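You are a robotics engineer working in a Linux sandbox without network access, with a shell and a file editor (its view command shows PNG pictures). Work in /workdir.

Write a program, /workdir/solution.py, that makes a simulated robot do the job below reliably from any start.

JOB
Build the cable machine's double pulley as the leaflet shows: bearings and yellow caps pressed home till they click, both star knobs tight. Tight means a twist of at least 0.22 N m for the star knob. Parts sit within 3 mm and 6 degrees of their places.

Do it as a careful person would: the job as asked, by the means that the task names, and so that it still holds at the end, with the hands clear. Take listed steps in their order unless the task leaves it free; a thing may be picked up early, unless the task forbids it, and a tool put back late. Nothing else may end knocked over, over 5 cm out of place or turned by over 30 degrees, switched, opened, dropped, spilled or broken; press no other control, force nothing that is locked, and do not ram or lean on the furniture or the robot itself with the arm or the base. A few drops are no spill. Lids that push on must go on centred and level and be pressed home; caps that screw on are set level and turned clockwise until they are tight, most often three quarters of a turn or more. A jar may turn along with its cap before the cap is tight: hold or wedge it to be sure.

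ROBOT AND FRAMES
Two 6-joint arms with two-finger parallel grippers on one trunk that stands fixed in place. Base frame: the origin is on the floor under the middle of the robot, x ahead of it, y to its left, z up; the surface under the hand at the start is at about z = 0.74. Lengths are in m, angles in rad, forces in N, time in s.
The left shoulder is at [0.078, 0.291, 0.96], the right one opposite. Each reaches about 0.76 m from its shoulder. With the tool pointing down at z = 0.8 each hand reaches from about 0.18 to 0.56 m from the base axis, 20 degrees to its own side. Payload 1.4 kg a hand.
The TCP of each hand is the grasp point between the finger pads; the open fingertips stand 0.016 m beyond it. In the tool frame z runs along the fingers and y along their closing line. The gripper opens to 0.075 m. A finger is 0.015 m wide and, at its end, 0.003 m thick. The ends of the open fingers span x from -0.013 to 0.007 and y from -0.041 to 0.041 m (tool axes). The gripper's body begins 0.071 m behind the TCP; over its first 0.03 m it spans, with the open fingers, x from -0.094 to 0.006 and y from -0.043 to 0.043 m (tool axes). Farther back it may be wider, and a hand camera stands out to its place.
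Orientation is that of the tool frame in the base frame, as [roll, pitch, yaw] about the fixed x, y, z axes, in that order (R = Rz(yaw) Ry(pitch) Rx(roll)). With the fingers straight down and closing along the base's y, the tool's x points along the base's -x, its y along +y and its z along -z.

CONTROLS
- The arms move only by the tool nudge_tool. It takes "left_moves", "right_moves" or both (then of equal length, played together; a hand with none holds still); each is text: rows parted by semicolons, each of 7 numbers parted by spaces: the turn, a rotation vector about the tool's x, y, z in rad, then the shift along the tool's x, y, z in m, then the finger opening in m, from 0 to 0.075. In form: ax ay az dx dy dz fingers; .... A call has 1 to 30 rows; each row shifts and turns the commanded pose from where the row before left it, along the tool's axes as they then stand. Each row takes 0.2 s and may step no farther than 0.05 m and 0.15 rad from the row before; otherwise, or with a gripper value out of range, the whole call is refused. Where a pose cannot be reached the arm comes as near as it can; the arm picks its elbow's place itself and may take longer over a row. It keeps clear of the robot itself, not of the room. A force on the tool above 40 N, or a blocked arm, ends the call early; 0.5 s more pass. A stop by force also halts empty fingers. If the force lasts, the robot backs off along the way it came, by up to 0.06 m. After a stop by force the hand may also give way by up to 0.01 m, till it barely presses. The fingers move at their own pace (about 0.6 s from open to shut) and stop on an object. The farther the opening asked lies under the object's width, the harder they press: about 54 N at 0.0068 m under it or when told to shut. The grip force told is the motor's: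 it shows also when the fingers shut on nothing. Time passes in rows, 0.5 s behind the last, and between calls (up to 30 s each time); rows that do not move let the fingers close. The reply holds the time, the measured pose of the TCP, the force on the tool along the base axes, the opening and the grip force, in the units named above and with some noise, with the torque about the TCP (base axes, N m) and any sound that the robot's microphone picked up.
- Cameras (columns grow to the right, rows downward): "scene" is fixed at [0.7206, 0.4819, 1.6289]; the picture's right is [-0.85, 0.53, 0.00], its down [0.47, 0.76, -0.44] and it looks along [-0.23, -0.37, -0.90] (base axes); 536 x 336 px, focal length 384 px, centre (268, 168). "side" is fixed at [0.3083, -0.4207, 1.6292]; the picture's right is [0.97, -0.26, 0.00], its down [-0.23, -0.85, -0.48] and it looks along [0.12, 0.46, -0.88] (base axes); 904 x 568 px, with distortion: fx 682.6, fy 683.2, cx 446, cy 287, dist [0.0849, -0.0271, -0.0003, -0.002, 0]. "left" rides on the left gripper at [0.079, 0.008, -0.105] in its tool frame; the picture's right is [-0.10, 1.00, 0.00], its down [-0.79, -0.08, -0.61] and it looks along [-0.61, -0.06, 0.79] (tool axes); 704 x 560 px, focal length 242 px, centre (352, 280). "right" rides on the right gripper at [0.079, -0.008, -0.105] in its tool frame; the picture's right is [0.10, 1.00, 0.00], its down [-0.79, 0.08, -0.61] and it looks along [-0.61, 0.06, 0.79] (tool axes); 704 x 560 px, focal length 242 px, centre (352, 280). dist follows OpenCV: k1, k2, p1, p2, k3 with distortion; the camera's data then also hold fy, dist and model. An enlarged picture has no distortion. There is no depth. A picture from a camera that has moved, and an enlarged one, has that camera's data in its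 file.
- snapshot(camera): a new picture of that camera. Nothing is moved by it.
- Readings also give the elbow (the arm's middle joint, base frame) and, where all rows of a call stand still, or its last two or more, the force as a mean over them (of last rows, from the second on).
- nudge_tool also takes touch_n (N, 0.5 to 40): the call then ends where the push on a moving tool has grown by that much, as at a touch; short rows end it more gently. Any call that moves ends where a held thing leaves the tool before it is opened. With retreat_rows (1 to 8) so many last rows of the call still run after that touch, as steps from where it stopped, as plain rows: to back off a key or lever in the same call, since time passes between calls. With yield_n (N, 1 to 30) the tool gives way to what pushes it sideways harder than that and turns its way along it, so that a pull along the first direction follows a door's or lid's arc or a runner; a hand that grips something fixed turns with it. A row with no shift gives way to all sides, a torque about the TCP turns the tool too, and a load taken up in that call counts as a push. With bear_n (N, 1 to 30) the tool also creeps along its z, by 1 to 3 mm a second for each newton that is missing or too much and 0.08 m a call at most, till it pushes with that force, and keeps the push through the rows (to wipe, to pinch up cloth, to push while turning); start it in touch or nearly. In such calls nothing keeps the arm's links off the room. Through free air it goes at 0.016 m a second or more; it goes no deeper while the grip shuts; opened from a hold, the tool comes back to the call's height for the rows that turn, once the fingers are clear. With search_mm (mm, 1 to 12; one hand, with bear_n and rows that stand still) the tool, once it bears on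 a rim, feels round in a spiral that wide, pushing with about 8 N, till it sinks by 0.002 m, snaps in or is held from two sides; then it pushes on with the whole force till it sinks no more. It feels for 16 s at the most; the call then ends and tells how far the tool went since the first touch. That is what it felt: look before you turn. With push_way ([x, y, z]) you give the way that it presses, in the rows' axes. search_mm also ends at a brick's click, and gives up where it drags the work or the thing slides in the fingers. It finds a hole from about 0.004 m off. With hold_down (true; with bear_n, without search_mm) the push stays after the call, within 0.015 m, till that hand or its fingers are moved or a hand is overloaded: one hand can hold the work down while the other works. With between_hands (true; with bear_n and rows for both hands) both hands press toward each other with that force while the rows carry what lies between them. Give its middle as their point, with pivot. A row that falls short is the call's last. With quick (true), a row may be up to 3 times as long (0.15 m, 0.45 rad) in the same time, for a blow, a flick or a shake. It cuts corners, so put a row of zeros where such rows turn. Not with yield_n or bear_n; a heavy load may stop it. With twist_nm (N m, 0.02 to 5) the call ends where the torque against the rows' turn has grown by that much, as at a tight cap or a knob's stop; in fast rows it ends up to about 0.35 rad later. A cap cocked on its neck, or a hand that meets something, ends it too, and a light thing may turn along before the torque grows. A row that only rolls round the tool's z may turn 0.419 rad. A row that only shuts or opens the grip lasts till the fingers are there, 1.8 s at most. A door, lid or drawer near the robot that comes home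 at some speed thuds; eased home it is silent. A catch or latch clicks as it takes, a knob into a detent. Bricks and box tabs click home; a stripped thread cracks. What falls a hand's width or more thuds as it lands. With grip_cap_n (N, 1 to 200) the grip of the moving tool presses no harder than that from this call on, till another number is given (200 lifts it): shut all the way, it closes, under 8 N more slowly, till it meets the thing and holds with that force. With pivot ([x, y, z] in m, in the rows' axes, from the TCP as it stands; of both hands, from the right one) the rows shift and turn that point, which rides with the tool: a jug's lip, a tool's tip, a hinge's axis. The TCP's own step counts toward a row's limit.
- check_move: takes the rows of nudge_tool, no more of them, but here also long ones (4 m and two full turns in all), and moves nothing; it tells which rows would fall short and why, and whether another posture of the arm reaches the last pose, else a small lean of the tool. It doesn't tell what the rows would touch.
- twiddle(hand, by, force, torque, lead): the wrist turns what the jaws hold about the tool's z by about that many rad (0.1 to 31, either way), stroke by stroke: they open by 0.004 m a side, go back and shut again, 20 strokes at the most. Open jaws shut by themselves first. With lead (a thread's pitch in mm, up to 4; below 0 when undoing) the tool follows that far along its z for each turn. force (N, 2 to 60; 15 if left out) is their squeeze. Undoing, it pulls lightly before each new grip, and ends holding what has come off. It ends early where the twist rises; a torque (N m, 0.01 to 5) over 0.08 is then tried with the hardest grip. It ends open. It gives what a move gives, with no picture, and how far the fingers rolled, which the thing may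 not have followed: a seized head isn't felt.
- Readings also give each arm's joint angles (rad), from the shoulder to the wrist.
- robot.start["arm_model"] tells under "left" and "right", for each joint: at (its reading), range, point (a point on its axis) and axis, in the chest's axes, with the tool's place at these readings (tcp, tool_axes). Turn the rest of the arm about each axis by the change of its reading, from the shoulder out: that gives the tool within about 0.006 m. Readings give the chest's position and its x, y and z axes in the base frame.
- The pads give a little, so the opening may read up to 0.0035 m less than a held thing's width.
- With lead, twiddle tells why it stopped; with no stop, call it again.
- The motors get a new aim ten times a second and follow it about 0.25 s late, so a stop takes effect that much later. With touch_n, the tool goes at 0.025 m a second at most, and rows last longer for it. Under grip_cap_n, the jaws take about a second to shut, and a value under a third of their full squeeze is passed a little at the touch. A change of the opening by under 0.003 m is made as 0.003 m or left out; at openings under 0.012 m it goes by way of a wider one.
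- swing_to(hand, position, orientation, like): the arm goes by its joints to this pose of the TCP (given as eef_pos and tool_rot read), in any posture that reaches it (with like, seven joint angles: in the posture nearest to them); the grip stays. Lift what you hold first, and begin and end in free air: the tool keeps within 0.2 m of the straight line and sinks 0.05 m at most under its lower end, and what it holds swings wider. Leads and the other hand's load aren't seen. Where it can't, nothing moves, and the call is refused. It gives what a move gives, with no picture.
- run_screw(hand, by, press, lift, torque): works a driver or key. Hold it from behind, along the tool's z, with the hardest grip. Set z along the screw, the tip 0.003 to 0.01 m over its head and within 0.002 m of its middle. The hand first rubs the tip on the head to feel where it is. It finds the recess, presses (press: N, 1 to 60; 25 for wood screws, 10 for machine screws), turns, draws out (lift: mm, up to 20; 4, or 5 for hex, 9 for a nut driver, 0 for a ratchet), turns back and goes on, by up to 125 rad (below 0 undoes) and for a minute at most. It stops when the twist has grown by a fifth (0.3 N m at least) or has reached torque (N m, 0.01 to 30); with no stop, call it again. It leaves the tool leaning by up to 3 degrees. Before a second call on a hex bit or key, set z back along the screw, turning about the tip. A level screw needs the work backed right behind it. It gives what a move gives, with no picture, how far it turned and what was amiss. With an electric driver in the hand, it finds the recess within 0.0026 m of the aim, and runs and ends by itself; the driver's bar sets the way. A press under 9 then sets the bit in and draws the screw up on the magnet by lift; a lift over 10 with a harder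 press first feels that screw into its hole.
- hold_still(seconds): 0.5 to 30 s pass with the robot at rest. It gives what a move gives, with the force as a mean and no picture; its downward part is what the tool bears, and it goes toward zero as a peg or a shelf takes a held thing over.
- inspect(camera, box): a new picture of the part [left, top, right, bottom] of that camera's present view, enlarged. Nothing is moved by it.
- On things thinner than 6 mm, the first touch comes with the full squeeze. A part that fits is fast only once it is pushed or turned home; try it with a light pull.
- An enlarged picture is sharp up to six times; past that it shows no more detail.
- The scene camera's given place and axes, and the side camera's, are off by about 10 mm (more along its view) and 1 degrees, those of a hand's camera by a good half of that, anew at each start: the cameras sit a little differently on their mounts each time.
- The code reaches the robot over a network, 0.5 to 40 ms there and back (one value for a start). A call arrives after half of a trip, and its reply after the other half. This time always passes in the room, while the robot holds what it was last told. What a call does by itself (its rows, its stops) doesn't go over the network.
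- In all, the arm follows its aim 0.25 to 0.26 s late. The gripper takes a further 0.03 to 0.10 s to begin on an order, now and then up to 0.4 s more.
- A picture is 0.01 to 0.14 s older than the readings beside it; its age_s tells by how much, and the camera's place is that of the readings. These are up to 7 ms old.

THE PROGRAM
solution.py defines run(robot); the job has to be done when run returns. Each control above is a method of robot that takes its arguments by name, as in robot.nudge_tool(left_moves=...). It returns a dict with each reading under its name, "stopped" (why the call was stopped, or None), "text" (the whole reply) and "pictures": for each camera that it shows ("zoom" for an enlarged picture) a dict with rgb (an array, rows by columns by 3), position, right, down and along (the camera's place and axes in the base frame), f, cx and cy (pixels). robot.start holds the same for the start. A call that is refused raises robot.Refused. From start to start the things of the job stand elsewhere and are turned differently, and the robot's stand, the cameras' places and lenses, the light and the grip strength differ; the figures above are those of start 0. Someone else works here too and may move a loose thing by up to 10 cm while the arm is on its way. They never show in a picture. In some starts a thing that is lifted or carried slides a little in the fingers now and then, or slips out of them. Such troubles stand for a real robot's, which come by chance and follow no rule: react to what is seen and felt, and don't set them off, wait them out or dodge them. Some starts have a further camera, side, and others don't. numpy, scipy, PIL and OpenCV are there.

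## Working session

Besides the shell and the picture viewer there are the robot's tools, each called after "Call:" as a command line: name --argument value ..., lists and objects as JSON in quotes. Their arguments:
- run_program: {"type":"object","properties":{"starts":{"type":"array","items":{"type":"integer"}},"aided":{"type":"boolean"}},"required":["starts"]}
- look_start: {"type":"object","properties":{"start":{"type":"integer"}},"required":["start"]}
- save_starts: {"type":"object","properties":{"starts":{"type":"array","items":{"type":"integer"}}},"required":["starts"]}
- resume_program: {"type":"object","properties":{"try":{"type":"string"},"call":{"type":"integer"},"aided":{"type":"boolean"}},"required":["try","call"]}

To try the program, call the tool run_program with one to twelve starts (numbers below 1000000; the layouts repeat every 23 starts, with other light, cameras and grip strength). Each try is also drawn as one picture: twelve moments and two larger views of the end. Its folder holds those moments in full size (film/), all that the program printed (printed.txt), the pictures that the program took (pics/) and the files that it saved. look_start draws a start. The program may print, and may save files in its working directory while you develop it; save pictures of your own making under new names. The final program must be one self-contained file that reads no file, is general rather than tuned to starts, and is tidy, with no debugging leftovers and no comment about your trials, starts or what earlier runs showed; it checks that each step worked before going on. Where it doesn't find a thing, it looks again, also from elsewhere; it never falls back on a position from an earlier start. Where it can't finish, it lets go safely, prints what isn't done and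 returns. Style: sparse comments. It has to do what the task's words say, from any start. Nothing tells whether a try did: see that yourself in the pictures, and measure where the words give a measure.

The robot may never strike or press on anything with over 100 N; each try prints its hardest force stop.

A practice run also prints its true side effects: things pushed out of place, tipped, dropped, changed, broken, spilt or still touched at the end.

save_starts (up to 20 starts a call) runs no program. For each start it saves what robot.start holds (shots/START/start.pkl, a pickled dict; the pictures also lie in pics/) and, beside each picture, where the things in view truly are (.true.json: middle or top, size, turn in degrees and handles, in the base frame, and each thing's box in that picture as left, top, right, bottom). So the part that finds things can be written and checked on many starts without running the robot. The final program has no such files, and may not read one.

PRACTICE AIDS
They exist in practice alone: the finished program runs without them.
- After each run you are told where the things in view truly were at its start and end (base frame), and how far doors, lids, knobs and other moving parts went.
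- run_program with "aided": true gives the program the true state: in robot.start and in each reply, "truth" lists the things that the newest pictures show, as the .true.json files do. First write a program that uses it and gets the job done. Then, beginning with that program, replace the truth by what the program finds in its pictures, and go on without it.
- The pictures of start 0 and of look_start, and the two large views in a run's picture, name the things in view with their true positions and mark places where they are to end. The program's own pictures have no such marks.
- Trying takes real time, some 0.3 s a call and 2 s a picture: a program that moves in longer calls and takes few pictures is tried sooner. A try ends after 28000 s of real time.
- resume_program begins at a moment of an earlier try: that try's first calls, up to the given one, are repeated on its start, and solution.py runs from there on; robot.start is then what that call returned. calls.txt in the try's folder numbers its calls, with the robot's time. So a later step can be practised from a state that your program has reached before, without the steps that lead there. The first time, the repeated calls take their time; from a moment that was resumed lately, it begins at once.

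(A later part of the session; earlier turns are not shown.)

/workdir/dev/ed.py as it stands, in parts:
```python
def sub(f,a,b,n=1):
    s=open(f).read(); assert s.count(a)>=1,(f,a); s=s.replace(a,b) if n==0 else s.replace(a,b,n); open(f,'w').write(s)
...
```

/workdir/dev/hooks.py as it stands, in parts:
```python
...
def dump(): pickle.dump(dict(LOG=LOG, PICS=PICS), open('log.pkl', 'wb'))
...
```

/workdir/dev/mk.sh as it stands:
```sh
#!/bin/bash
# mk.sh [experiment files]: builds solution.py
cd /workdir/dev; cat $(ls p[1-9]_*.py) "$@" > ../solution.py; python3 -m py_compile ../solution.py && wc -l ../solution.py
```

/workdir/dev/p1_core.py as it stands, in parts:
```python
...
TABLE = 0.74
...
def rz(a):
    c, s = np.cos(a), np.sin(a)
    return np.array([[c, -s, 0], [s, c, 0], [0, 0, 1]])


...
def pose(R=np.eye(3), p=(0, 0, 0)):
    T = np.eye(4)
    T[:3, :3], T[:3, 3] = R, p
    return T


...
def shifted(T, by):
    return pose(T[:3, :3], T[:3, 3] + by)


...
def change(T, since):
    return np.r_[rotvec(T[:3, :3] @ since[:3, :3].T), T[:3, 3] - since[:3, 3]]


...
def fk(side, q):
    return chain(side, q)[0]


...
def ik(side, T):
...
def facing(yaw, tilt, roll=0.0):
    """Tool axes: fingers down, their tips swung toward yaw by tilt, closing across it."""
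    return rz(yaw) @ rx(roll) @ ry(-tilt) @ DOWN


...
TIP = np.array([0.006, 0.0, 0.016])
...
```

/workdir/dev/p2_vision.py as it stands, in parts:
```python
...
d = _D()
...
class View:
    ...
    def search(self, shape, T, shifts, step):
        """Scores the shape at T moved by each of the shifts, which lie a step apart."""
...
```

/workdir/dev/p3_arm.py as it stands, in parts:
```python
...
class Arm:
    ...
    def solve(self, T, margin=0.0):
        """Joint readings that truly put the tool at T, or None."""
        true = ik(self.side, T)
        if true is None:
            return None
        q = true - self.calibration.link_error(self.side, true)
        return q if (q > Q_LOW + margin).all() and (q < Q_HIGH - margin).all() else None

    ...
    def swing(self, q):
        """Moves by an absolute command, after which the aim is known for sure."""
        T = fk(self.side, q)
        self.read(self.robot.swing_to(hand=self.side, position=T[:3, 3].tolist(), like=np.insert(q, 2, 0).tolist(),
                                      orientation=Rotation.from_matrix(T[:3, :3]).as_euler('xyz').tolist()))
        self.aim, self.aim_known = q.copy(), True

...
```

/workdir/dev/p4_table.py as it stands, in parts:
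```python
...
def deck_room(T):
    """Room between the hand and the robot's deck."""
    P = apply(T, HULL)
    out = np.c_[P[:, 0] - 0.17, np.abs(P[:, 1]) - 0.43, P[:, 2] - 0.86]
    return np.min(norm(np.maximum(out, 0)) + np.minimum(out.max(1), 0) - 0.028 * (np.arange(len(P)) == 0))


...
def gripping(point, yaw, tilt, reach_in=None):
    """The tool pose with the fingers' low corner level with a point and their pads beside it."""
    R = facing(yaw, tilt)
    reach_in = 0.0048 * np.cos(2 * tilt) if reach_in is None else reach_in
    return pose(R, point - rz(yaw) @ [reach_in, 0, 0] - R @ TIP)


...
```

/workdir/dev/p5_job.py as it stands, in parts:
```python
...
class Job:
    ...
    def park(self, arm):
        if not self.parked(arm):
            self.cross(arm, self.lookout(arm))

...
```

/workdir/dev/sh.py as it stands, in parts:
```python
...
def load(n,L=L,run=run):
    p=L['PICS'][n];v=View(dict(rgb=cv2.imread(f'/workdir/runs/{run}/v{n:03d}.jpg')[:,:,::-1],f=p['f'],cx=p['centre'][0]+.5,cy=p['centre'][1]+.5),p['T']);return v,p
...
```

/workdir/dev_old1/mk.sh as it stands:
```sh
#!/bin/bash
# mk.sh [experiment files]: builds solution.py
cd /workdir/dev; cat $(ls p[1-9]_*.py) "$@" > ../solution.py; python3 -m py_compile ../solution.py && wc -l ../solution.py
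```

```bash
cd /workdir/dev; cat lib.py | head -30; python3 - <<'E'
import pickle,numpy as np,re
rows=pickle.load(open('../runs/017_start5/rows.pkl','rb'))
for room,p,yaw,tilt,q,t in sorted(rows,key=lambda r:r[0]):
    t=re.sub(r'\s+',' ',t)
    print('%6.1f'%(room*1e3),np.round(p,3),'%4.0f %3.0f'%(np.degrees(yaw),np.degrees(tilt)),t[:110])
E
```

```text
import pickle,glob,json,sys,time
for _f in ('p1_core','p2_vision','p3_arm','p4_table','p5_job'):
    import os
    if os.path.exists(f'/workdir/dev/{_f}.py'): exec(compile(open(f'/workdir/dev/{_f}.py').read(),_f,'exec'))
np.set_printoptions(precision=4,suppress=True,linewidth=170)
def draw(v,shape,T,name=None,crop=False,im=None):
    im=np.ascontiguousarray(v.rgb[:,:,::-1]).copy() if im is None else im
    P,u,n,c=v.edges(shape,T)
    if len(P):
        at,s=v.peaks(u,n,c,3);ok=((s>.3)&(np.abs(at)<max(1,.0002*v.scale(T[:3,3])))).any(1)
        for p,w in zip(u,ok): cv2.circle(im,tuple(np.int32(p*16)),14,(0,255,0) if w else (255,0,255),-1,cv2.LINE_AA,4)
        if crop:
            c=u.mean(0);r=int(np.abs(u-c).max()*1.3)+5;im=cv2.getRectSubPix(im,(2*r,2*r),tuple(c))
    if name: cv2.imwrite(name,im)
    return im
def f1(v,k=1e3): return '['+' '.join('%.1f'%x for x in np.ravel(v)*k)+']'
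VERB=[0]
def log(*a):
    if VERB[0]: print(*a)
KINDS={k.name:k for k in(SPACER,SHEAVE,BEARING,SLEEVE,KNOB,CAP,COVER,PLATE)}
def pic(run,n,L=None):
    L=L or pickle.load(open(f'/workdir/runs/{run}/log.pkl','rb'))
    p=L['PICS'][n];return View(dict(rgb=cv2.imread(f'/workdir/runs/{run}/v{n:03d}.jpg')[:,:,::-1],f=p['f'],cx=p['centre'][0]+.5,cy=p['centre'][1]+.5),p['T']),p
 -19.6 [0.261 0.152 0.79 ]   52  31 every row is in reach
 -18.8 [0.147 0.456 0.79 ]  -40   6 left hand would fall short: row 3 (row 3: the arm would meet the robot's body; short by 0.076 m and 0.0 rad; n
 -18.0 [0.256 0.323 0.79 ]  -12  26 every row is in reach
 -18.0 [ 0.314 -0.02   0.742]  -18  37 left hand would fall short: row 3 (row 3: the arm would meet the robot's body; short by 0.01 m and 0.0 rad; no
 -17.8 [0.179 0.112 0.79 ]  -11  19 left hand would fall short: row 3 (row 3: the arm would meet the robot's body; short by 0.032 m and 0.0 rad; n
 -17.7 [0.314 0.102 0.742]   23  47 left hand would fall short: row 3 (row 3: the arm would meet the robot's body; short by 0.025 m and 0.0 rad; a
 -17.4 [0.307 0.502 0.742]   25  51 every row is in reach
 -17.4 [ 0.196 -0.091  0.79 ]   -1  26 left hand would fall short: row 3 (row 3: the arm would meet the robot's body; short by 0.006 m and 0.0 rad; n
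 -17.3 [0.222 0.007 0.79 ]  -69  27 left hand would fall short: row 3 (row 3: the arm would meet the robot's body; short by 0.018 m and 0.0 rad; n
 -17.1 [ 0.242 -0.035  0.742]  -65  43 left hand would fall short: row 3 (row 3: the arm would meet the robot's body; short by 0.006 m and 0.0 rad; n
 -16.7 [0.209 0.204 0.742] -118  16 left hand would fall short: row 3 (row 3: the arm would meet the robot's body; short by 0.057 m and 0.0 rad; n
 -16.1 [ 0.254 -0.066  0.79 ]   31  25 every row is in reach
 -15.7 [0.305 0.192 0.742]   28  36 left hand would fall short: row 3 (row 3: the arm would meet the robot's body; short by 0.025 m and 0.0 rad; n
 -15.6 [0.122 0.449 0.79 ]  -29  11 left hand would fall short: row 3 (row 3: the arm would meet the robot's body; short by 0.076 m and 0.0 rad; n
 -15.5 [0.21  0.134 0.79 ]   26  25 left hand would fall short: row 3 (row 3: the arm would meet the robot's body; short by 0.013 m and 0.0 rad; n
 -15.0 [0.194 0.273 0.79 ]  -36  13 left hand would fall short: row 3 (row 3: the arm would meet the robot's body; short by 0.03 m and 0.0 rad; no
 -14.9 [0.153 0.465 0.742]  -32  27 left hand would fall short: row 3 (row 3: the arm would meet the robot's body; short by 0.107 m and 0.0 rad; n
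 -14.6 [0.307 0.349 0.79 ]  -33  51 every row is in reach
 -14.5 [ 0.318 -0.043  0.742]  -23  48 every row is in reach
 -14.0 [0.251 0.021 0.79 ]   22  24 every row is in reach
 -14.0 [0.258 0.327 0.79 ]  -53  51 every row is in reach
 -13.3 [0.201 0.539 0.79 ]   83  40 left hand would fall short: row 3 (row 3: the arm would meet the robot's body; short by 0.008 m and 0.0 rad; n
 -12.9 [0.18  0.087 0.79 ]   -7  18 left hand would fall short: row 3 (row 3: the arm would meet the robot's body; short by 0.024 m and 0.0 rad; n
 -12.1 [0.263 0.125 0.79 ]  -39  23 every row is in reach
 -12.0 [0.204 0.014 0.742]  -90  34 left hand would fall short: row 3 (row 3: the arm would meet the robot's body; short by 0.063 m and 0.0 rad; n
 -11.5 [ 0.293 -0.058  0.79 ]  -30  25 every row is in reach
 -10.9 [0.184 0.238 0.79 ]   17  10 left hand would fall short: row 3 (row 3: the arm would meet the robot's body; short by 0.023 m and 0.0 rad; n
 -10.7 [ 0.207 -0.054  0.79 ]  -87  46 left hand would fall short: row 3 (row 3: the arm would meet the robot's body; short by 0.035 m and 0.0 rad; n
 -10.7 [0.284 0.287 0.742]  -35  18 every row is in reach
 -10.6 [0.201 0.058 0.79 ]  -36  18 left hand would fall short: row 3 (row 3: the arm would meet the robot's body; short by 0.024 m and 0.0 rad; n
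 -10.4 [0.201 0.537 0.79 ]   81  25 every row is in reach
 -10.2 [0.259 0.13  0.79 ]   44  22 every row is in reach
  -9.7 [0.198 0.427 0.79 ]  -15  33 left hand would fall short: row 3 (row 3: the arm would meet the robot's body; short by 0.027 m and 0.0 rad; n
  -9.6 [0.201 0.545 0.79 ]   43  38 left hand would fall short: row 3 (row 3: the arm would meet the robot's body; short by 0.006 m and 0.0 rad; a
  -9.3 [0.292 0.073 0.79 ]   43  38 left hand would fall short: row 3 (row 3: the arm would meet the robot's body; short by 0.01 m and 0.0 rad; no
  -9.2 [ 0.198 -0.066  0.79 ]   39   6 left hand would fall short: row 3 (row 3: the arm would meet the robot's body; short by 0.021 m and 0.0 rad; n
  -9.1 [0.212 0.437 0.79 ]  -27  48 left hand would fall short: row 3 (row 3: the arm would meet the robot's body; short by 0.035 m and 0.0 rad; n
  -8.8 [ 0.316 -0.049  0.742]  -15  28 every row is in reach
  -8.3 [0.287 0.13  0.742]   -6   7 every row is in reach
  -7.8 [0.286 0.281 0.742]   40  22 left hand would fall short: row 3 (row 3: the arm would meet the robot's body; short by 0.003 m and 0.0 rad; n
  -7.1 [0.289 0.198 0.79 ]    9  21 every row is in reach
  -7.0 [ 0.274 -0.014  0.79 ]   46  24 every row is in reach
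  -6.9 [0.167 0.502 0.79 ]   67  21 every row is in reach
  -5.5 [0.289 0.056 0.742]  -48  47 every row is in reach
  -4.5 [0.235 0.164 0.742]  -72  28 left hand would fall short: row 3 (row 3: the arm would meet the robot's body; short by 0.005 m and 0.0 rad; n
  -4.4 [0.211 0.334 0.79 ]   92  38 left hand would fall short: row 3 (row 3: the arm would meet the robot's body; short by 0.026 m and 0.0 rad; n
  -4.1 [0.227 0.49  0.79 ]   33  19 every row is in reach
  -1.7 [0.309 0.036 0.79 ]   24  24 every row is in reach
  -1.4 [0.205 0.478 0.79 ]    8  38 left hand would fall short: row 3 (row 3: the arm would meet the robot's body; short by 0.003 m and 0.0 rad; n
  -1.3 [0.223 0.015 0.79 ] -105   7 left hand would fall short: row 3 (row 3: the arm would meet the robot's body; short by 0.012 m and 0.0 rad; n
  -0.3 [ 0.288 -0.034  0.742]   47  28 every row is in reach
   0.0 [0.217 0.233 0.79 ]  -61  13 left hand would fall short: row 3 (row 3: the arm would meet the robot's body; short by 0.012 m and 0.0 rad; n
   0.6 [0.253 0.047 0.79 ]  -44  17 every row is in reach
   0.6 [0.136 0.513 0.79 ]  111  18 left hand would fall short: row 1 (row 1: joint 6 at its end (1 is at the shoulder); short by 0.002 m and 0.10
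   1.0 [0.284 0.508 0.742]   48  25 every row is in reach
   1.2 [0.133 0.484 0.79 ]  -30  21 left hand would fall short: row 3 (row 3: the arm would meet the robot's body; short by 0.028 m and 0.0 rad; n
   1.3 [0.246 0.301 0.79 ]  -71  39 every row is in reach
   1.3 [ 0.22  -0.032  0.79 ]   44  17 left hand would fall short: row 3 (row 3: the arm would meet the robot's body; short by 0.006 m and 0.0 rad; n
   1.4 [0.234 0.11  0.79 ]  -33  17 every row is in reach
   1.7 [0.211 0.453 0.79 ]  102  43 left hand would fall short: row 1, 2, 3 (row 1: joint 4, 6 at its end (1 is at the shoulder); short by 0.003 m
   1.8 [ 0.223 -0.067  0.79 ] -101  19 every row is in reach
   2.5 [0.229 0.159 0.79 ] -122  13 left hand would fall short: row 3 (row 3: the arm would meet the robot's body; short by 0.004 m and 0.0 rad; n
   2.6 [0.184 0.458 0.79 ]  -35  25 left hand would fall short: row 3 (row 3: the arm would meet the robot's body; short by 0.046 m and 0.0 rad; n
   2.8 [0.308 0.285 0.742]  -41  41 every row is in reach
   3.2 [0.213 0.499 0.79 ]   85  42 every row is in reach
   3.3 [ 0.286 -0.093  0.742]  -34   9 every row is in reach
   3.7 [0.203 0.473 0.79 ]  116  23 left hand would fall short: row 1, 2, 3 (row 1: joint 6 at its end (1 is at the shoulder); short by 0.003 m an
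   4.5 [ 0.27  -0.039  0.79 ]  -26  15 every row is in reach
   5.0 [0.175 0.489 0.79 ]  102  30 left hand would fall short: row 1 (row 1: joint 6 at its end (1 is at the shoulder); short by 0.001 m and 0.07
   5.1 [ 0.233 -0.014  0.742]  -83  43 left hand would fall short: row 3 (row 3: the arm would meet the robot's body; short by 0.003 m and 0.0 rad; n
   5.5 [0.307 0.379 0.79 ]  -33  47 every row is in reach
   5.7 [0.221 0.393 0.79 ]  -17  14 every row is in reach
   6.4 [0.225 0.121 0.79 ] -106  32 every row is in reach
   6.9 [0.312 0.389 0.742]  -37  50 every row is in reach
   7.0 [0.211 0.548 0.742]   55   9 every row is in reach
   7.3 [0.224 0.18  0.79 ]  -89  34 left hand would fall short: row 3 (row 3: the arm would meet the robot's body; short by 0.012 m and 0.0 rad; n
   7.4 [0.237 0.286 0.742]   80  36 every row is in reach
   7.7 [0.212 0.393 0.79 ]   25  13 left hand would fall short: row 3 (row 3: the arm would meet the robot's body; short by 0.057 m and 0.0 rad; a
   7.8 [0.134 0.489 0.79 ]  -21  24 left hand would fall short: row 3 (row 3: the arm would meet the robot's body; short by 0.013 m and 0.0 rad; n
   7.9 [0.231 0.21  0.79 ] -112  20 every row is in reach
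   7.9 [ 0.227 -0.053  0.79 ] -114  30 every row is in reach
   8.1 [0.311 0.177 0.79 ]  -27  22 every row is in reach
   8.3 [0.25  0.158 0.79 ]   22  13 every row is in reach
   8.3 [0.139 0.579 0.742]   57  32 every row is in reach
   8.3 [ 0.24  -0.08   0.742] -126  28 left hand would fall short: row 1, 3 (row 1: joint 6 at its end (1 is at the shoulder); short by 0.002 m and 0
   8.4 [0.231 0.44  0.742]  -40  36 left hand would fall short: row 3 (row 3: the arm would meet the robot's body; short by 0.022 m and 0.0 rad; n
   8.5 [ 0.234 -0.034  0.742] -107  28 left hand would fall short: row 3 (row 3: the arm would meet the robot's body; short by 0.012 m and 0.0 rad; n
  10.0 [0.191 0.446 0.79 ]    7  12 every row is in reach
  10.3 [0.229 0.187 0.79 ]  -11  12 every row is in reach
  10.3 [0.296 0.36  0.742]   27   7 every row is in reach
  10.3 [0.238 0.045 0.79 ] -123  11 every row is in reach
  11.2 [0.203 0.095 0.79 ]    5  11 every row is in reach
  11.6 [0.288 0.171 0.742]  -56  38 every row is in reach
  12.2 [0.257 0.314 0.79 ]  -11  11 every row is in reach
  12.8 [0.283 0.232 0.79 ]   -3  11 every row is in reach
  13.2 [0.245 0.278 0.742] -108  22 every row is in reach
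  13.9 [0.236 0.036 0.79 ]    6  10 every row is in reach
  14.0 [0.231 0.316 0.79 ]   88  12 every row is in reach
  14.9 [0.213 0.481 0.79 ]  115  39 left hand would fall short: row 1, 2 (row 1: joint 4, 6 at its end (1 is at the shoulder); short by 0.005 m an
  15.1 [0.153 0.509 0.79 ]   22  18 every row is in reach
  15.1 [0.256 0.094 0.742]  -66  11 every row is in reach
  15.8 [0.227 0.377 0.79 ]  -46   8 every row is in reach
  16.2 [ 0.291 -0.045  0.79 ]  -29  13 every row is in reach
  16.8 [0.173 0.587 0.742]   52  39 every row is in reach
  17.0 [0.202 0.472 0.79 ]  -51  13 left hand would fall short: row 3 (row 3: the arm would meet the robot's body; short by 0.003 m and 0.0 rad; n
  17.1 [0.247 0.529 0.79 ]   23  38 every row is in reach
  17.8 [0.253 0.437 0.742]  -44  45 every row is in reach
  18.0 [0.219 0.477 0.79 ]  -24  18 every row is in reach
  18.2 [0.272 0.275 0.79 ]   53  15 every row is in reach
  18.4 [0.298 0.058 0.742]  -53  33 every row is in reach
  18.7 [0.178 0.577 0.742]  103  19 every row is in reach
  18.9 [0.282 0.133 0.79 ]   15   8 every row is in reach
  19.0 [0.235 0.442 0.742]   91  41 every row is in reach
  19.5 [0.287 0.206 0.742]  -57  26 every row is in reach
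  19.6 [0.229 0.208 0.79 ]   39   6 every row is in reach
  20.1 [0.269 0.088 0.742]  -72  45 every row is in reach
  20.4 [0.226 0.469 0.79 ]  -38  14 every row is in reach
  20.4 [0.297 0.518 0.79 ]   52  26 every row is in reach
  20.8 [0.249 0.424 0.742]  -58  23 every row is in reach
  21.4 [0.248 0.141 0.742] -121  32 left hand would fall short: row 1 (row 1: joint 6 at its end (1 is at the shoulder); short by 0.001 m and 0.08
  22.4 [0.256 0.49  0.79 ]    4  29 every row is in reach
  22.6 [0.251 0.354 0.79 ]  -65  27 every row is in reach
  22.6 [0.319 0.447 0.742]  -20  46 every row is in reach
  23.7 [0.286 0.395 0.79 ]    7   6 every row is in reach
  24.2 [0.266 0.291 0.79 ]  -38   6 every row is in reach
  24.5 [0.294 0.493 0.79 ]   20  12 every row is in reach
  25.2 [0.277 0.105 0.79 ]  -66  31 every row is in reach
  26.4 [0.244 0.325 0.79 ]   85  15 every row is in reach
  26.7 [0.31  0.155 0.79 ]  -54  43 every row is in reach
  27.8 [0.305 0.129 0.79 ]   21  10 every row is in reach
  27.8 [0.31  0.119 0.79 ]  -54  41 every row is in reach
  27.8 [0.299 0.08  0.79 ]  -47  18 every row is in reach
  28.6 [0.249 0.049 0.742]  -93  11 every row is in reach
  29.0 [0.151 0.594 0.79 ]  106  19 every row is in reach
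  29.1 [0.199 0.501 0.79 ]  -11  12 every row is in reach
  31.5 [0.297 0.303 0.742]  -62  43 every row is in reach
  33.2 [0.303 0.325 0.742]   58  31 every row is in reach
  33.7 [0.272 0.386 0.79 ]  -54  37 every row is in reach
  33.7 [0.255 0.298 0.79 ]  100  14 every row is in reach
  34.0 [0.271 0.027 0.79 ]  -65  15 every row is in reach
  34.2 [0.3   0.214 0.79 ]  -49  16 every row is in reach
  34.2 [0.247 0.089 0.742] -122  43 left hand would fall short: row 1, 2 (row 1: joint 4, 6 at its end (1 is at the shoulder); short by 0.004 m an
  35.2 [0.316 0.38  0.79 ]   48  24 every row is in reach
  35.4 [0.238 0.563 0.79 ]   47  13 every row is in reach
  35.5 [0.261 0.23  0.79 ]  -77  26 every row is in reach
  36.6 [0.256 0.205 0.742]  -87  30 every row is in reach
  37.2 [0.29  0.355 0.742]   65  26 every row is in reach
  37.4 [0.319 0.197 0.742]   45  19 every row is in reach
  38.9 [0.26  0.277 0.79 ]   80  24 every row is in reach
  39.0 [0.292 0.404 0.79 ]   63  24 every row is in reach
```

```bash
cd /workdir; ls shots; ls shots/5 shots/5/pics; python3 - <<'E'
import json,glob,numpy as np
for s in sorted(map(int,[p.split('/')[1] for p in glob.glob('shots/*')])):
    th={}
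    for f in glob.glob(f'shots/{s}/pics/*.true.json'):
        J=json.load(open(f))
        J=J if isinstance(J,list) else J.get('things',J)
        for t in J:
            c=t.get('centre') or t.get('middle')
            th[(t['name'],round(c[0],2),round(c[1],2))]=c
    print(s,s%23,[(k[0].split()[-1],round(v[0],3),round(v[1],3)) for k,v in th.items() if v[0]<.3 and abs(v[1])<.5 or k[0]=='axle plate'])
E
```

```text
0
1
10
11
2
3
4
5
6
7
8
9
shots/5:
pics
start.pkl

shots/5/pics:
000_left.json
000_left.png
000_left.true.json
000_right.json
000_right.png
000_right.true.json
000_scene.json
000_scene.png
000_scene.true.json
000_side.json
000_side.png
000_side.true.json
0 0 [('plate', 0.417, 0.072)]
1 1 [('plate', 0.305, 0.154)]
2 2 [('plate', 0.486, 0.064), ('spacer', 0.276, 0.228)]
3 3 [('plate', 0.377, 0.177)]
4 4 [('plate', 0.512, 0.108)]
5 5 [('plate', 0.337, 0.344), ('bearing', 0.217, 0.335)]
6 6 [('plate', 0.442, 0.066), ('knob', 0.289, -0.012)]
7 7 [('plate', 0.559, 0.056)]
8 8 [('plate', 0.419, 0.024), ('spacer', 0.256, 0.233)]
9 9 [('plate', 0.343, 0.125)]
10 10 [('plate', 0.539, 0.242)]
11 11 [('plate', 0.498, -0.031)]
```

```bash
cd /workdir; grep -n "SCREW\|twist\|mounted star" runs/016_start0/out.txt | cut -c1-190 | head -150
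```

```text
370:587/123 mounted star knob q 0.81 n 91 [-0.1 0.9 7.9] [1.6 5.1 1000.0]
371:587/123 SCREW right [  6.     -68.0766 121.9234]
373:591/124 mounted star knob q 0.69 n 74 [-0.1 0.8 7.5] [0.6 4.7 1000.0]
376:599/124   twist 0.599 of 0.600: 0.00 [ 0.18  0.11  0.04 -4.1  -2.9   3.3 ] [-1.2 -1.4 6.4]
377:600/124   twist 0.599 of 0.600: 0.02 [0.12 0.05 0.09 4.6  3.3  3.  ] [-2.1 -1.4 6.5]
378:601/124   twist 0.606 of 0.600: 0.00 [ 0.26 -0.06  0.08  4.5   4.3   2.4 ] [-2.7 -1.2 6.3]
379:602/124   twist 0.602 of 0.600: 0.00 [ 0.09 -0.28  0.08  2.7   4.1   2.  ] [-3.1 -0.6 6.0]
380:603/124   twist 0.079 of 0.084: 0.04 [ 0.01 -0.22  0.12  2.2   3.8   3.8 ] [-2.5 -0.0 6.2]
382:608/125 mounted star knob q 0.68 n 76 [-0.5 0.6 8.2] [-1.3 3.0 1000.0]
385:617/125   twist 0.597 of 0.600: -0.02 [-0.05  0.25  0.06 -4.2  -3.2   3.  ] [-0.5 -0.3 7.2]
386:618/125   twist 0.598 of 0.600: 0.02 [ 0.03  0.1   0.1  -4.3  -2.7   3.3 ] [-0.7 -1.1 7.0]
387:619/125   twist 0.603 of 0.600: -0.01 [0.12 0.09 0.07 5.5  4.8  1.9 ] [-1.8 -1.0 7.1]
388:620/125   twist 0.600 of 0.600: 0.01 [ 0.3  -0.16  0.09  2.7   2.7   2.8 ] [-2.4 -0.9 7.0]
389:621/125   twist 0.599 of 0.600: -0.01 [ 0.18 -0.33  0.07  1.9   3.1   2.3 ] [-3.3 -0.7 6.7]
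390:622/125   twist 0.152 of 0.150: -0.02 [-0.08 -0.12  0.06  3.8   4.6   1.6 ] [-1.6 1.8 6.6]
392:627/126 mounted star knob q 0.64 n 70 [-0.5 0.6 7.3] [-2.2 2.7 1000.0]
395:630/126   twist 0.600 of 0.600: 0.01 [-0.02  0.09  0.09 -4.6  -3.6   5.  ] [-1.2 -0.4 6.4]
396:631/126   twist 0.598 of 0.600: 0.00 [ 0.01  0.1   0.08 -3.9  -3.9   3.7 ] [-1.2 -0.4 6.0]
397:632/126   twist 0.601 of 0.600: -0.02 [ 0.22 -0.11  0.06  2.7   2.1   1.9 ] [-2.2 -0.4 6.2]
398:633/126   twist 0.598 of 0.600: 0.01 [ 0.37 -0.15  0.09  3.4   2.    1.5 ] [-2.6 -0.4 5.9]
399:634/126   twist 0.604 of 0.600: 0.03 [-0.05 -0.16  0.11  3.    5.3   2.3 ] [-2.9 -0.2 5.9]
400:635/126   twist 0.146 of 0.151: -0.02 [-0.15  0.07  0.06  4.4   3.2   2.1 ] [-1.2 2.6 5.8]
402:640/127 mounted star knob q 0.65 n 71 [-0.5 0.6 6.6] [-2.9 5.3 1000.0]
405:645/127   twist 0.601 of 0.600: 0.03 [ 0.    0.25  0.11 -5.6  -2.8   4.  ] [-1.0 -0.8 5.8]
406:646/127   twist 0.600 of 0.600: 0.00 [ 0.03  0.11  0.08 -4.2  -4.1   4.3 ] [-1.1 -0.8 5.5]
407:647/127   twist 0.604 of 0.600: -0.02 [ 0.31 -0.06  0.06  1.9   2.    2.8 ] [-2.0 -0.8 5.6]
408:648/127   twist 0.609 of 0.600: 0.00 [0.14 0.04 0.08 5.5  3.8  2.3 ] [-2.2 -0.7 5.3]
409:649/127   twist 0.603 of 0.600: 0.02 [ 0.01 -0.13  0.1   2.3   4.2   2.7 ] [-2.7 -0.2 5.2]
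410:650/127   twist 0.122 of 0.125: 0.01 [ 0.01 -0.31  0.09  3.    3.1   1.8 ] [-1.0 2.1 5.2]
412:655/128 mounted star knob q 0.66 n 73 [-0.5 0.7 5.9] [-2.0 4.7 1000.0]
415:658/128   twist 0.603 of 0.600: -0.02 [-0.05  0.11  0.06 -4.6  -3.2   4.  ] [-1.6 -0.3 5.0]
416:659/128   twist 0.603 of 0.600: 0.01 [ 0.11  0.21  0.09 -3.6  -3.8   4.6 ] [-1.8 -0.6 4.5]
417:660/128   twist 0.600 of 0.600: 0.00 [ 0.27 -0.09  0.08  3.5   3.4   3.  ] [-2.4 -0.4 4.9]
418:661/128   twist 0.603 of 0.600: -0.01 [ 0.25 -0.05  0.07  4.4   2.8   3.8 ] [-2.4 -0.3 4.4]
419:662/128   twist 0.601 of 0.600: 0.00 [-0.01 -0.17  0.08  2.8   4.3   3.2 ] [-2.8 0.0 4.2]
420:663/128   twist 0.129 of 0.135: -0.01 [ 0.04 -0.24  0.07  3.5   1.7   2.8 ] [-1.0 2.4 4.5]
422:668/129 mounted star knob q 0.72 n 79 [-0.5 0.6 5.2] [-0.1 3.0 1000.0]
425:675/129   twist 0.602 of 0.600: 0.03 [-0.01  0.12  0.11 -4.1  -3.7   4.9 ] [-0.6 -1.0 3.9]
426:676/129   twist 0.601 of 0.600: 0.01 [ 0.07  0.16  0.09 -4.4  -2.3   4.9 ] [-0.6 -1.3 3.7]
427:677/129   twist 0.605 of 0.600: 0.03 [0.15 0.08 0.11 3.8  3.1  2.8 ] [-1.6 -1.5 3.9]
428:678/129   twist 0.601 of 0.600: -0.02 [ 0.25 -0.2   0.06  2.8   2.7   2.6 ] [-2.4 -1.5 3.8]
429:679/129   twist 0.599 of 0.600: -0.03 [ 0.12 -0.3   0.05  2.1   4.    1.9 ] [-3.2 -0.8 3.3]
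430:680/129   twist 0.133 of 0.139: -0.01 [ 0.1  -0.36  0.07  2.6   1.5   2.6 ] [-1.4 1.6 3.3]
432:685/130 mounted star knob q 0.68 n 75 [-0.5 0.6 4.3] [-1.3 3.8 1000.0]
435:690/130   twist 0.603 of 0.600: 0.02 [-0.07  0.04  0.1  -4.9  -3.7   6.3 ] [-0.4 -0.4 3.2]
436:691/130   twist 0.601 of 0.600: -0.01 [-0.03 -0.01  0.07 -4.1  -1.8   5.  ] [-0.6 -0.8 2.9]
437:692/130   twist 0.598 of 0.600: 0.02 [-0.17 -0.02  0.1   1.9   2.5   4.6 ] [-1.2 -1.6 3.0]
438:693/130   twist 0.601 of 0.600: 0.02 [ 0.25 -0.2   0.1   2.8   3.1   3.6 ] [-2.6 -1.4 3.1]
439:694/130   twist 0.599 of 0.600: -0.02 [ 0.15 -0.37  0.06  2.6   3.9   1.6 ] [-3.2 -0.7 2.4]
440:695/130   twist 0.141 of 0.144: -0.02 [ 0.11 -0.33  0.06  2.3   1.9   3.  ] [-1.5 1.7 2.9]
442:700/131 mounted star knob q 0.72 n 79 [-0.5 0.6 3.6] [-2.2 2.8 1000.0]
445:705/131   twist 0.602 of 0.600: 0.02 [-0.07  0.21  0.1  -4.9  -3.3   5.6 ] [-0.5 -0.3 2.5]
446:706/131   twist 0.603 of 0.600: 0.02 [-0.02  0.09  0.1  -4.8  -2.    5.  ] [-0.8 -0.8 2.4]
447:707/131   twist 0.601 of 0.600: 0.02 [-0.2   0.02  0.1   3.5   4.8   3.  ] [-1.9 -1.0 2.5]
448:708/131   twist 0.602 of 0.600: 0.03 [-0.03  0.05  0.11  5.1   4.5   2.2 ] [-2.3 -0.9 2.3]
449:709/131   twist 0.597 of 0.600: 0.00 [ 0.05 -0.3   0.08  2.1   4.3   2.5 ] [-3.0 -0.4 2.1]
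450:710/131   twist 0.129 of 0.131: 0.00 [ 0.02 -0.29  0.08  3.7   2.7   0.8 ] [-1.5 2.2 2.1]
452:715/132 mounted star knob q 0.65 n 71 [-0.4 0.6 2.9] [0.5 1.9 1000.0]
455:721/132   twist 0.607 of 0.600: 0.01 [ 0.    0.05  0.09 -5.6  -4.    5.5 ] [-0.4 -0.6 1.7]
456:722/132   twist 0.602 of 0.600: -0.01 [-0.03  0.07  0.07 -5.1  -3.1   5.7 ] [-0.7 -0.8 1.4]
457:723/132   twist 0.596 of 0.600: 0.03 [ 0.14 -0.09  0.11  1.4   2.2   4.1 ] [-1.0 -1.1 1.6]
458:724/132   twist 0.603 of 0.600: 0.01 [ 0.34 -0.14  0.09  3.8   2.2   1.9 ] [-1.7 -0.8 1.4]
459:725/132   twist 0.600 of 0.600: 0.00 [ 0.06 -0.24  0.08  1.8   4.1   1.2 ] [-2.2 -0.7 1.2]
460:726/132   twist 0.130 of 0.130: -0.06 [-0.01 -0.08  0.02  4.1   2.7   1.1 ] [-0.6 1.3 1.3]
462:731/133 mounted star knob q 0.59 n 65 [-0.4 0.5 2.3] [-0.8 2.1 1000.0]
465:736/133   twist 0.604 of 0.600: 0.01 [-0.09  0.02  0.09 -5.6  -3.4   5.8 ] [-0.5 -0.4 1.2]
466:737/133   twist 0.604 of 0.600: 0.02 [ 0.1   0.09  0.1  -5.   -4.2   5.6 ] [-0.4 -0.5 0.7]
467:738/133   twist 0.596 of 0.600: 0.02 [ 0.24 -0.09  0.1   2.4   2.7   4.1 ] [-0.7 -0.9 1.1]
468:739/133   twist 0.602 of 0.600: -0.01 [ 0.29 -0.17  0.07  2.8   2.9   1.  ] [-1.8 -0.5 0.8]
469:740/133   twist 0.595 of 0.600: 0.04 [ 0.12 -0.26  0.12  2.8   2.7   2.1 ] [-1.0 1.6 0.8]
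470:741/133   twist 0.143 of 0.142: 0.05 [ 0.12 -0.24  0.13  3.8   2.1   2.7 ] [-1.1 2.0 0.9]
472:746/134 mounted star knob q 0.63 n 69 [-0.5 0.6 1.2] [-3.0 2.6 1000.0]
475:752/134   twist 0.208 of 0.200: 0.00 [-0.1   0.16  0.08 -3.8  -2.6  14.8 ] [-0.9 0.3 -0.4]
476:753/134   twist 0.204 of 0.200: 0.01 [-0.07  0.11  0.09 -2.9  -2.4  14.3 ] [-1.2 0.2 -0.7]
477:754/134   twist 0.201 of 0.200: -0.01 [-0.03 -0.09  0.07 -4.4  -2.7  14.  ] [-1.3 0.2 -0.8]
478:755/134   twist 0.202 of 0.200: 0.03 [-0.06 -0.08  0.11 -5.7  -3.1  13.2 ] [-1.6 -0.0 -1.2]
479:756/134   twist 0.204 of 0.200: 0.04 [ 0.13 -0.08  0.12 -6.6  -4.3  14.6 ] [-1.9 -0.1 -1.2]
480:757/134   twist 0.201 of 0.200: 0.04 [ 0.01  0.05  0.13 -3.2  -1.6   9.8 ] [-1.8 -0.2 -1.0]
481:758/134   twist 0.201 of 0.200: 0.03 [-0.11  0.18  0.12  3.2   2.2   9.9 ] [-1.7 -0.4 -1.0]
482:759/134   twist 0.198 of 0.200: 0.01 [-0.03 -0.08  0.1   0.3   1.4   9.9 ] [-1.6 -0.4 -1.1]
483:760/134   twist 0.201 of 0.200: -0.03 [-0.15  0.12  0.06  3.1   4.4  10.4 ] [-1.5 -0.4 -1.1]
484:761/134   twist 0.200 of 0.200: 0.03 [-0.15  0.08  0.12  3.    3.6   8.8 ] [-1.8 -0.5 -1.1]
485:762/134   twist 0.201 of 0.200: 0.00 [-0.12 -0.05  0.09  1.4   4.6   9.2 ] [-2.3 -0.6 -1.3]
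486:763/134   twist 0.202 of 0.200: -0.02 [ 0.01 -0.01  0.07  2.2   2.6   8.6 ] [-2.3 -0.7 -1.3]
487:764/134   twist 0.200 of 0.200: -0.03 [ 0.13 -0.14  0.06  1.4   2.7   8.3 ] [-2.8 -0.8 -1.7]
488:765/134   twist 0.203 of 0.200: 0.01 [ 0.02 -0.05  0.1   1.8   3.3   8.7 ] [-2.6 -0.3 -1.5]
489:766/134   twist 0.198 of 0.200: -0.03 [-0.12  0.16  0.06  3.    3.3   8.9 ] [-1.8 1.4 -1.9]
490:767/134   twist 0.123 of 0.121: 0.03 [0.02 0.1  0.12 2.7  1.9  9.4 ] [-1.7 1.9 -1.9]
492:772/135 mounted star knob q 0.72 n 77 [-0.5 0.6 0.6] [-2.2 1.8 1000.0]
495:775/135   twist 0.212 of 0.200: 0.00 [ 0.06  0.01  0.09 -5.2  -3.1  14.6 ] [-1.2 -0.1 -1.0]
496:776/135   twist 0.201 of 0.200: 0.00 [-0.07  0.06  0.09 -4.4  -3.1  13.9 ] [-1.5 -0.1 -1.2]
497:777/135   twist 0.202 of 0.200: 0.03 [ 0.03 -0.13  0.12 -6.   -3.2  13.9 ] [-1.8 -0.1 -1.2]
498:778/135   twist 0.200 of 0.200: 0.02 [ 0.14 -0.05  0.11 -6.   -5.2  14.9 ] [-1.8 -0.2 -1.4]
499:779/135   twist 0.205 of 0.200: 0.02 [ 0.17 -0.06  0.11 -7.1  -5.4  15.6 ] [-2.0 -0.3 -1.6]
500:780/135   twist 0.201 of 0.200: 0.01 [ 0.02  0.05  0.1  -2.5  -1.3   9.3 ] [-2.2 -0.4 -1.3]
501:781/135   twist 0.198 of 0.200: 0.01 [ 0.15  0.06  0.1   2.4   2.4  10.1 ] [-2.1 -0.4 -1.2]
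502:782/135   twist 0.201 of 0.200: 0.02 [0.02 0.11 0.11 3.8  3.   9.7 ] [-2.2 -0.5 -1.2]
503:783/135   twist 0.199 of 0.200: 0.02 [-0.09  0.06  0.11  3.3   3.9  10.2 ] [-2.2 -0.7 -1.5]
504:784/135   twist 0.201 of 0.200: 0.00 [ 0.17 -0.14  0.09  2.3   2.6   9.2 ] [-2.5 -0.7 -1.6]
505:785/135   twist 0.203 of 0.200: 0.03 [-0.07 -0.06  0.12  1.9   4.   10.  ] [-2.6 -0.7 -1.7]
506:786/135   twist 0.200 of 0.200: 0.02 [ 0.11 -0.05  0.11  2.9   3.    8.4 ] [-2.5 -0.9 -1.7]
507:787/135   twist 0.203 of 0.200: -0.01 [0.01 0.02 0.08 3.   2.3  9.3 ] [-2.7 -1.0 -1.8]
508:788/135   twist 0.204 of 0.200: -0.01 [-0.14  0.1   0.08  3.1   3.7   9.5 ] [-2.9 -0.2 -2.0]
509:789/135   twist 0.201 of 0.200: -0.02 [ 0.03 -0.04  0.07  1.8   2.4   9.  ] [-2.1 1.7 -2.2]
510:790/135   twist 0.103 of 0.090: 0.01 [-0.19  0.35  0.1   5.7   2.7   8.2 ] [-2.0 1.8 -2.2]
512:795/136 mounted star knob q 0.44 n 49 [-0.3 0.3 -0.5] [1.2 -4.6 1000.0]
515:800/136   twist 0.202 of 0.200: -0.02 [-0.05  0.12  0.07 -3.3  -2.4  14.9 ] [-0.7 0.6 -2.1]
516:801/136   twist 0.198 of 0.200: 0.05 [ 0.04  0.09  0.14 -4.8  -2.8  14.5 ] [-0.8 0.5 -2.5]
517:802/136   twist 0.183 of 0.200: 0.18 [-0.02  0.    0.27 -4.6  -1.5  13.7 ] [-1.2 0.6 -2.7]
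518:803/136   twist 0.089 of 0.080: -0.01 [ 0.01 -0.04  0.08 -4.5  -2.4  19.6 ] [-1.0 0.9 -5.6]
519:804/136   twist 0.168 of 0.200: 0.31 [-0.02  0.01  0.4  -5.2  -2.4  14.6 ] [-0.6 0.1 -6.1]
520:805/136   twist 0.042 of 0.080: 0.31 [ 0.04  0.03  0.4  -3.   -0.8  16.4 ] [-0.9 0.2 -6.2]
521:806/136   twist 0.043 of 0.080: 0.35 [ 0.14 -0.08  0.44 -4.2  -2.   13.5 ] [-0.6 0.0 -6.1]
522:807/136   twist 0.035 of 0.080: 0.40 [ 0.08  0.07  0.49 -2.6  -0.9  14.5 ] [-1.0 0.1 -6.2]
524:811/137 mounted star knob q 0.68 n 71 [0.0 0.5 -1.3] [-3.6 -2.2 1000.0]
543:852/145 mounted star knob q 0.79 n 89 [-0.1 0.9 7.7] [1.7 6.9 1000.0]
544:852/145 SCREW right [  6.     -62.6821 127.3179]
546:855/146 mounted star knob q 0.79 n 85 [-0.2 1.0 7.4] [1.4 3.9 1000.0]
549:864/146   twist 0.599 of 0.600: 0.00 [ 0.32  0.09  0.11  2.6   2.1  -0.2 ] [-1.1 -2.2 7.2]
550:865/146   twist 0.598 of 0.600: -0.01 [0.   0.24 0.08 4.5  4.9  1.6 ] [-1.5 -2.5 6.9]
551:866/146   twist 0.602 of 0.600: 0.00 [0.02 0.02 0.09 5.1  5.8  0.2 ] [-3.0 -2.4 6.9]
552:867/146   twist 0.602 of 0.600: -0.01 [-0.21  0.33  0.07  6.3   7.3   0.6 ] [-2.7 0.3 6.5]
554:872/147 mounted star knob q 0.65 n 72 [-0.4 0.4 8.2] [-5.0 3.4 1000.0]
557:877/147   twist 0.600 of 0.600: 0.00 [-0.08  0.19  0.08 -5.   -4.7   3.6 ] [-0.6 -1.2 6.8]
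558:878/147   twist 0.599 of 0.600: 0.02 [ 0.    0.05  0.1  -5.3  -4.3   3.7 ] [-0.7 -1.8 6.3]
559:879/147   twist 0.595 of 0.600: 0.00 [0.22 0.03 0.09 4.2  4.3  2.1 ] [-1.5 -2.4 7.0]
560:880/147   twist 0.600 of 0.600: -0.02 [ 0.43 -0.12  0.06  3.8   4.2   1.2 ] [-2.8 -2.2 6.8]
561:881/147   twist 0.600 of 0.600: 0.01 [ 0.05 -0.08  0.1   3.8   6.3   1.1 ] [-3.7 -1.9 6.7]
562:882/147   twist 0.174 of 0.180: 0.02 [ 0.08 -0.17  0.11  4.    4.6   1.3 ] [-2.3 1.4 6.8]
564:887/148 mounted star knob q 0.68 n 75 [-0.5 0.5 7.4] [-7.5 5.5 1000.0]
567:892/148   twist 0.601 of 0.600: 0.03 [-0.09  0.14  0.12 -5.4  -5.3   3.3 ] [-0.0 -0.7 6.1]
568:893/148   twist 0.598 of 0.600: -0.02 [-0.03  0.12  0.07 -5.2  -4.2   4.2 ] [-0.2 -1.5 5.6]
569:894/148   twist 0.598 of 0.600: 0.01 [0.14 0.14 0.1  4.8  5.1  2.7 ] [-1.1 -2.1 6.4]
570:895/148   twist 0.600 of 0.600: -0.04 [0.01 0.18 0.05 6.4  6.2  2.3 ] [-2.7 -2.0 6.2]
571:896/148   twist 0.598 of 0.600: 0.02 [-0.12 -0.07  0.11  4.2   6.1   2.  ] [-4.0 -1.7 5.8]
572:897/148   twist 0.139 of 0.148: -0.01 [-0.05 -0.24  0.08  4.4   4.4   0.9 ] [-2.8 1.5 6.2]
574:902/149 mounted star knob q 0.66 n 73 [-0.5 0.5 6.7] [-4.8 3.3 1000.0]
577:907/149   twist 0.600 of 0.600: 0.01 [-0.05  0.04  0.1  -5.5  -5.5   4.2 ] [-0.2 -0.3 5.3]
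578:908/149   twist 0.596 of 0.600: 0.01 [-0.01  0.07  0.11 -5.6  -6.3   4.1 ] [-0.2 -0.9 4.9]
579:909/149   twist 0.598 of 0.600: 0.00 [0.   0.19 0.09 5.   6.   3.9 ] [-0.7 -1.7 5.7]
580:910/149   twist 0.605 of 0.600: -0.02 [-0.02  0.11  0.07  6.1   6.3   1.2 ] [-1.9 -1.6 5.2]
581:911/149   twist 0.601 of 0.600: -0.03 [-0.06 -0.01  0.06  4.1   6.4   1.1 ] [-2.9 -1.2 5.2]
582:912/149   twist 0.126 of 0.137: -0.02 [-0.07  0.02  0.07  5.    4.8   2.2 ] [-1.9 1.4 5.4]
584:917/150 mounted star knob q 0.63 n 70 [-0.5 0.5 5.9] [-5.0 2.5 1000.0]
587:927/150   twist 0.601 of 0.600: 0.02 [-0.05  0.13  0.11 -5.9  -4.3   4.  ] [-0.5 -0.4 4.5]
588:928/150   twist 0.601 of 0.600: -0.02 [-0.02  0.1   0.07 -4.8  -3.3   5.2 ] [-0.5 -1.3 4.1]
589:929/150   twist 0.602 of 0.600: 0.06 [0.24 0.11 0.15 5.2  5.4  2.4 ] [-1.9 -1.9 4.9]
590:930/150   twist 0.598 of 0.600: -0.01 [ 0.35 -0.03  0.08  3.8   3.1   1.  ] [-3.4 -2.0 4.7]
591:931/150   twist 0.599 of 0.600: -0.02 [-0.15  0.05  0.07  3.4   5.8   1.6 ] [-4.6 -1.5 4.4]
592:932/150   twist 0.147 of 0.146: 0.04 [-0.2   0.21  0.13  6.4   6.1   2.6 ] [-3.1 1.3 4.5]
```

```bash
cd /workdir/dev; cat ed.py; python3 - <<'E'
from ed import *
sub('p4_table.py','''    R = facing(yaw, tilt)
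    reach_in = 0.0048 * np.cos(2 * tilt) if reach_in is None else reach_in
    return pose(R, point - rz(yaw) @ [reach_in, 0, 0] - R @ TIP)''','''    R, back = facing(yaw, tilt), max(0.0, -np.sin(tilt))
    reach_in = 0.0048 * np.cos(2 * tilt) + 0.01 * back if reach_in is None else reach_in
    return pose(R, point - rz(yaw) @ [reach_in, 0, -0.01 * back] - R @ TIP)''')
E
cat > e7.py <<'E'
def run(robot):
    job=Job(robot);rows=[]
    for a in job.arms: job.park(a)
    arm=job.arms[0]
    arm.swing(ik('left',pose(facing(0,.3),(.33,.25,.95))))
    for p in ([.217,.335,TABLE],[.2,.25,TABLE]):
      for tilt in np.radians([-35,-25,-12,0,12,20]):
        for yaw in np.radians(np.arange(-120,121,30)):
            T=gripping(np.array(p),yaw,tilt);q=arm.solve(T,.05);room=deck_room(T)
            if q is None or room<-.02: rows.append((room,p,yaw,tilt,q,'-'));continue
            H=shifted(T,[.04,0,.1])
            before=fk('left',arm.aim);R=[]
            for G in (H,T):
                dd=change(G,before);Rt=before[:3,:3].T;R.append(np.r_[Rt@dd[:3],Rt@dd[3:],.042]);before=G
            try: t=robot.check_move(left_moves='; '.join(' '.join('%.5f'%v for v in r) for r in R))['text']
            except robot.Refused as e: t='REF '+str(e)
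            rows.append((room,p,yaw,tilt,q,t))
    pickle.dump(rows,open('rows.pkl','wb'))
E
./mk.sh hooks.py e7.py
```

```text
def sub(f,a,b,n=1):
    s=open(f).read(); assert s.count(a)>=1,(f,a); s=s.replace(a,b) if n==0 else s.replace(a,b,n); open(f,'w').write(s)
def between(f,a,b,new):
    s=open(f).read(); i=s.index(a); j=s.index(b,i) if b else len(s); open(f,'w').write(s[:i]+new+s[j:])
1911 ../solution.py
```

Call:
run_program --starts '[5]'

```text
start 5: the program ran to its end; ended at 11 s after 58 calls; force stops 0; side effects: none; picture: runs/018_start5/film.png
truly, at the start (base frame, m): axle plate middle [0.337, 0.344, 0.77], turned -134.0 degrees; axle spacer middle [0.536, 0.272, 0.744], turned 87.0 degrees; axle spacer middle [0.242, 0.698, 0.744], turned 122.0 degrees; cable sheave middle [0.204, 0.56, 0.749], turned 171.0 degrees; axle spacer middle [0.42, 0.728, 0.744], turned 137.0 degrees; axle spacer middle [0.128, 0.68, 0.744], turned 179.0 degrees; cable sheave middle [0.426, 0.587, 0.749], turned -44.0 degrees; guard sleeve middle [0.459, 0.063, 0.757], turned 177.0 degrees; guard sleeve middle [0.623, 0.313, 0.757], turned 155.0 degrees; guard sleeve middle [0.654, 0.291, 0.757], turned 110.0 degrees; cover plate middle [0.514, 0.459, 0.756], turned -42.0 degrees; ball bearing middle [0.481, 0.292, 0.744], turned -171.0 degrees; star knob middle [0.343, 0.117, 0.752], turned -109.0 degrees; ball bearing middle [0.217, 0.335, 0.744], turned 96.0 degrees; star knob middle [0.5, 0.364, 0.752], turned -29.0 degrees; post cap middle [0.584, 0.157, 0.747], turned -90.0 degrees
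truly, at the end (base frame, m): axle plate middle [0.337, 0.344, 0.77], turned -134.0 degrees; axle spacer middle [0.536, 0.272, 0.744], turned 87.0 degrees; axle spacer middle [0.242, 0.698, 0.744], turned 122.0 degrees; cable sheave middle [0.204, 0.56, 0.749], turned 171.0 degrees; axle spacer middle [0.42, 0.728, 0.744], turned 137.0 degrees; axle spacer middle [0.128, 0.68, 0.744], turned 179.0 degrees; cable sheave middle [0.426, 0.587, 0.749], turned -44.0 degrees; guard sleeve middle [0.459, 0.063, 0.757], turned 177.0 degrees; guard sleeve middle [0.623, 0.313, 0.757], turned 155.0 degrees; guard sleeve middle [0.654, 0.291, 0.757], turned 110.0 degrees; cover plate middle [0.514, 0.459, 0.756], turned -42.0 degrees; ball bearing middle [0.481, 0.292, 0.744], turned -171.0 degrees; star knob middle [0.343, 0.117, 0.752], turned -109.0 degrees; ball bearing middle [0.217, 0.335, 0.744], turned 96.0 degrees; star knob middle [0.5, 0.364, 0.752], turned -29.0 degrees; post cap middle [0.584, 0.157, 0.747], turned -90.0 degrees
```

```bash
cd /workdir/dev; python3 - <<'E'
import pickle,numpy as np,re
rows=pickle.load(open('../runs/018_start5/rows.pkl','rb'))
print('yaw      ',''.join('%12d'%y for y in range(-120,121,30)))
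for i in range(0,len(rows),9):
    s=''
    for room,p,yaw,tilt,q,t in rows[i:i+9]:
        m=re.search(r"body; short by ([\d.]+)",t)
        s+='%12s'%('%.0f:'%(room*1e3)+('ik' if q is None else '-' if t=='-' else 'OK' if 'every' in t else 'x%.0f'%(float(m.group(1))*1e3) if m else 'jl'))
    print(p[:2],'%4.0f'%np.degrees(tilt),s)
E
```

```text
yaw               -120         -90         -60         -30           0          30          60          90         120
[0.217, 0.335]  -35       -60:ik       1:x29       17:OK       31:OK       32:OK       31:OK       17:OK       1:x29       -35:-
[0.217, 0.335]  -25       -53:ik       1:x29       13:OK       13:OK       11:OK       13:OK       13:OK       1:x29       -30:-
[0.217, 0.335]  -12       -48:ik       1:x28        1:OK       -5:OK       -5:OK       -5:OK        1:OK       1:x26       -23:-
[0.217, 0.335]    0       -33:ik       1:x28      -19:x9       -21:-       -21:-       -21:-      -19:x6       1:x26       -33:-
[0.217, 0.335]   12       -14:ik       1:x28       -30:-       -40:-       -40:-       -40:-       -35:-       1:x26     -14:x53
[0.217, 0.335]   20        -7:ik       1:x26     -19:x47      -55:ik      -55:ik      -55:ik      -41:ik       1:x26       -7:ik
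[0.2, 0.25]  -35        -72:-     -16:x73       -0:x4       19:OK       19:OK       19:OK       -0:OK     -16:x73      -72:ik
[0.2, 0.25]  -25        -70:-     -16:x73      -4:x18        6:OK        5:OK        6:OK      -4:x16     -16:x73      -70:ik
[0.2, 0.25]  -12        -54:-     -16:x73      -8:x39       -5:OK       -5:OK       -5:OK      -8:x34      -16:ik      -54:ik
[0.2, 0.25]    0       -33:ik     -16:x62       -21:-       -21:-       -21:-       -21:-       -21:-      -16:ik      -33:ik
[0.2, 0.25]   12        -27:-      -16:ik      -40:ik      -40:ik      -40:ik      -40:ik      -40:ik     -16:x62      -27:ik
[0.2, 0.25]   20        -24:-      -16:ik      -55:ik      -55:ik      -55:ik      -55:ik      -55:ik      -16:ik      -24:ik
```

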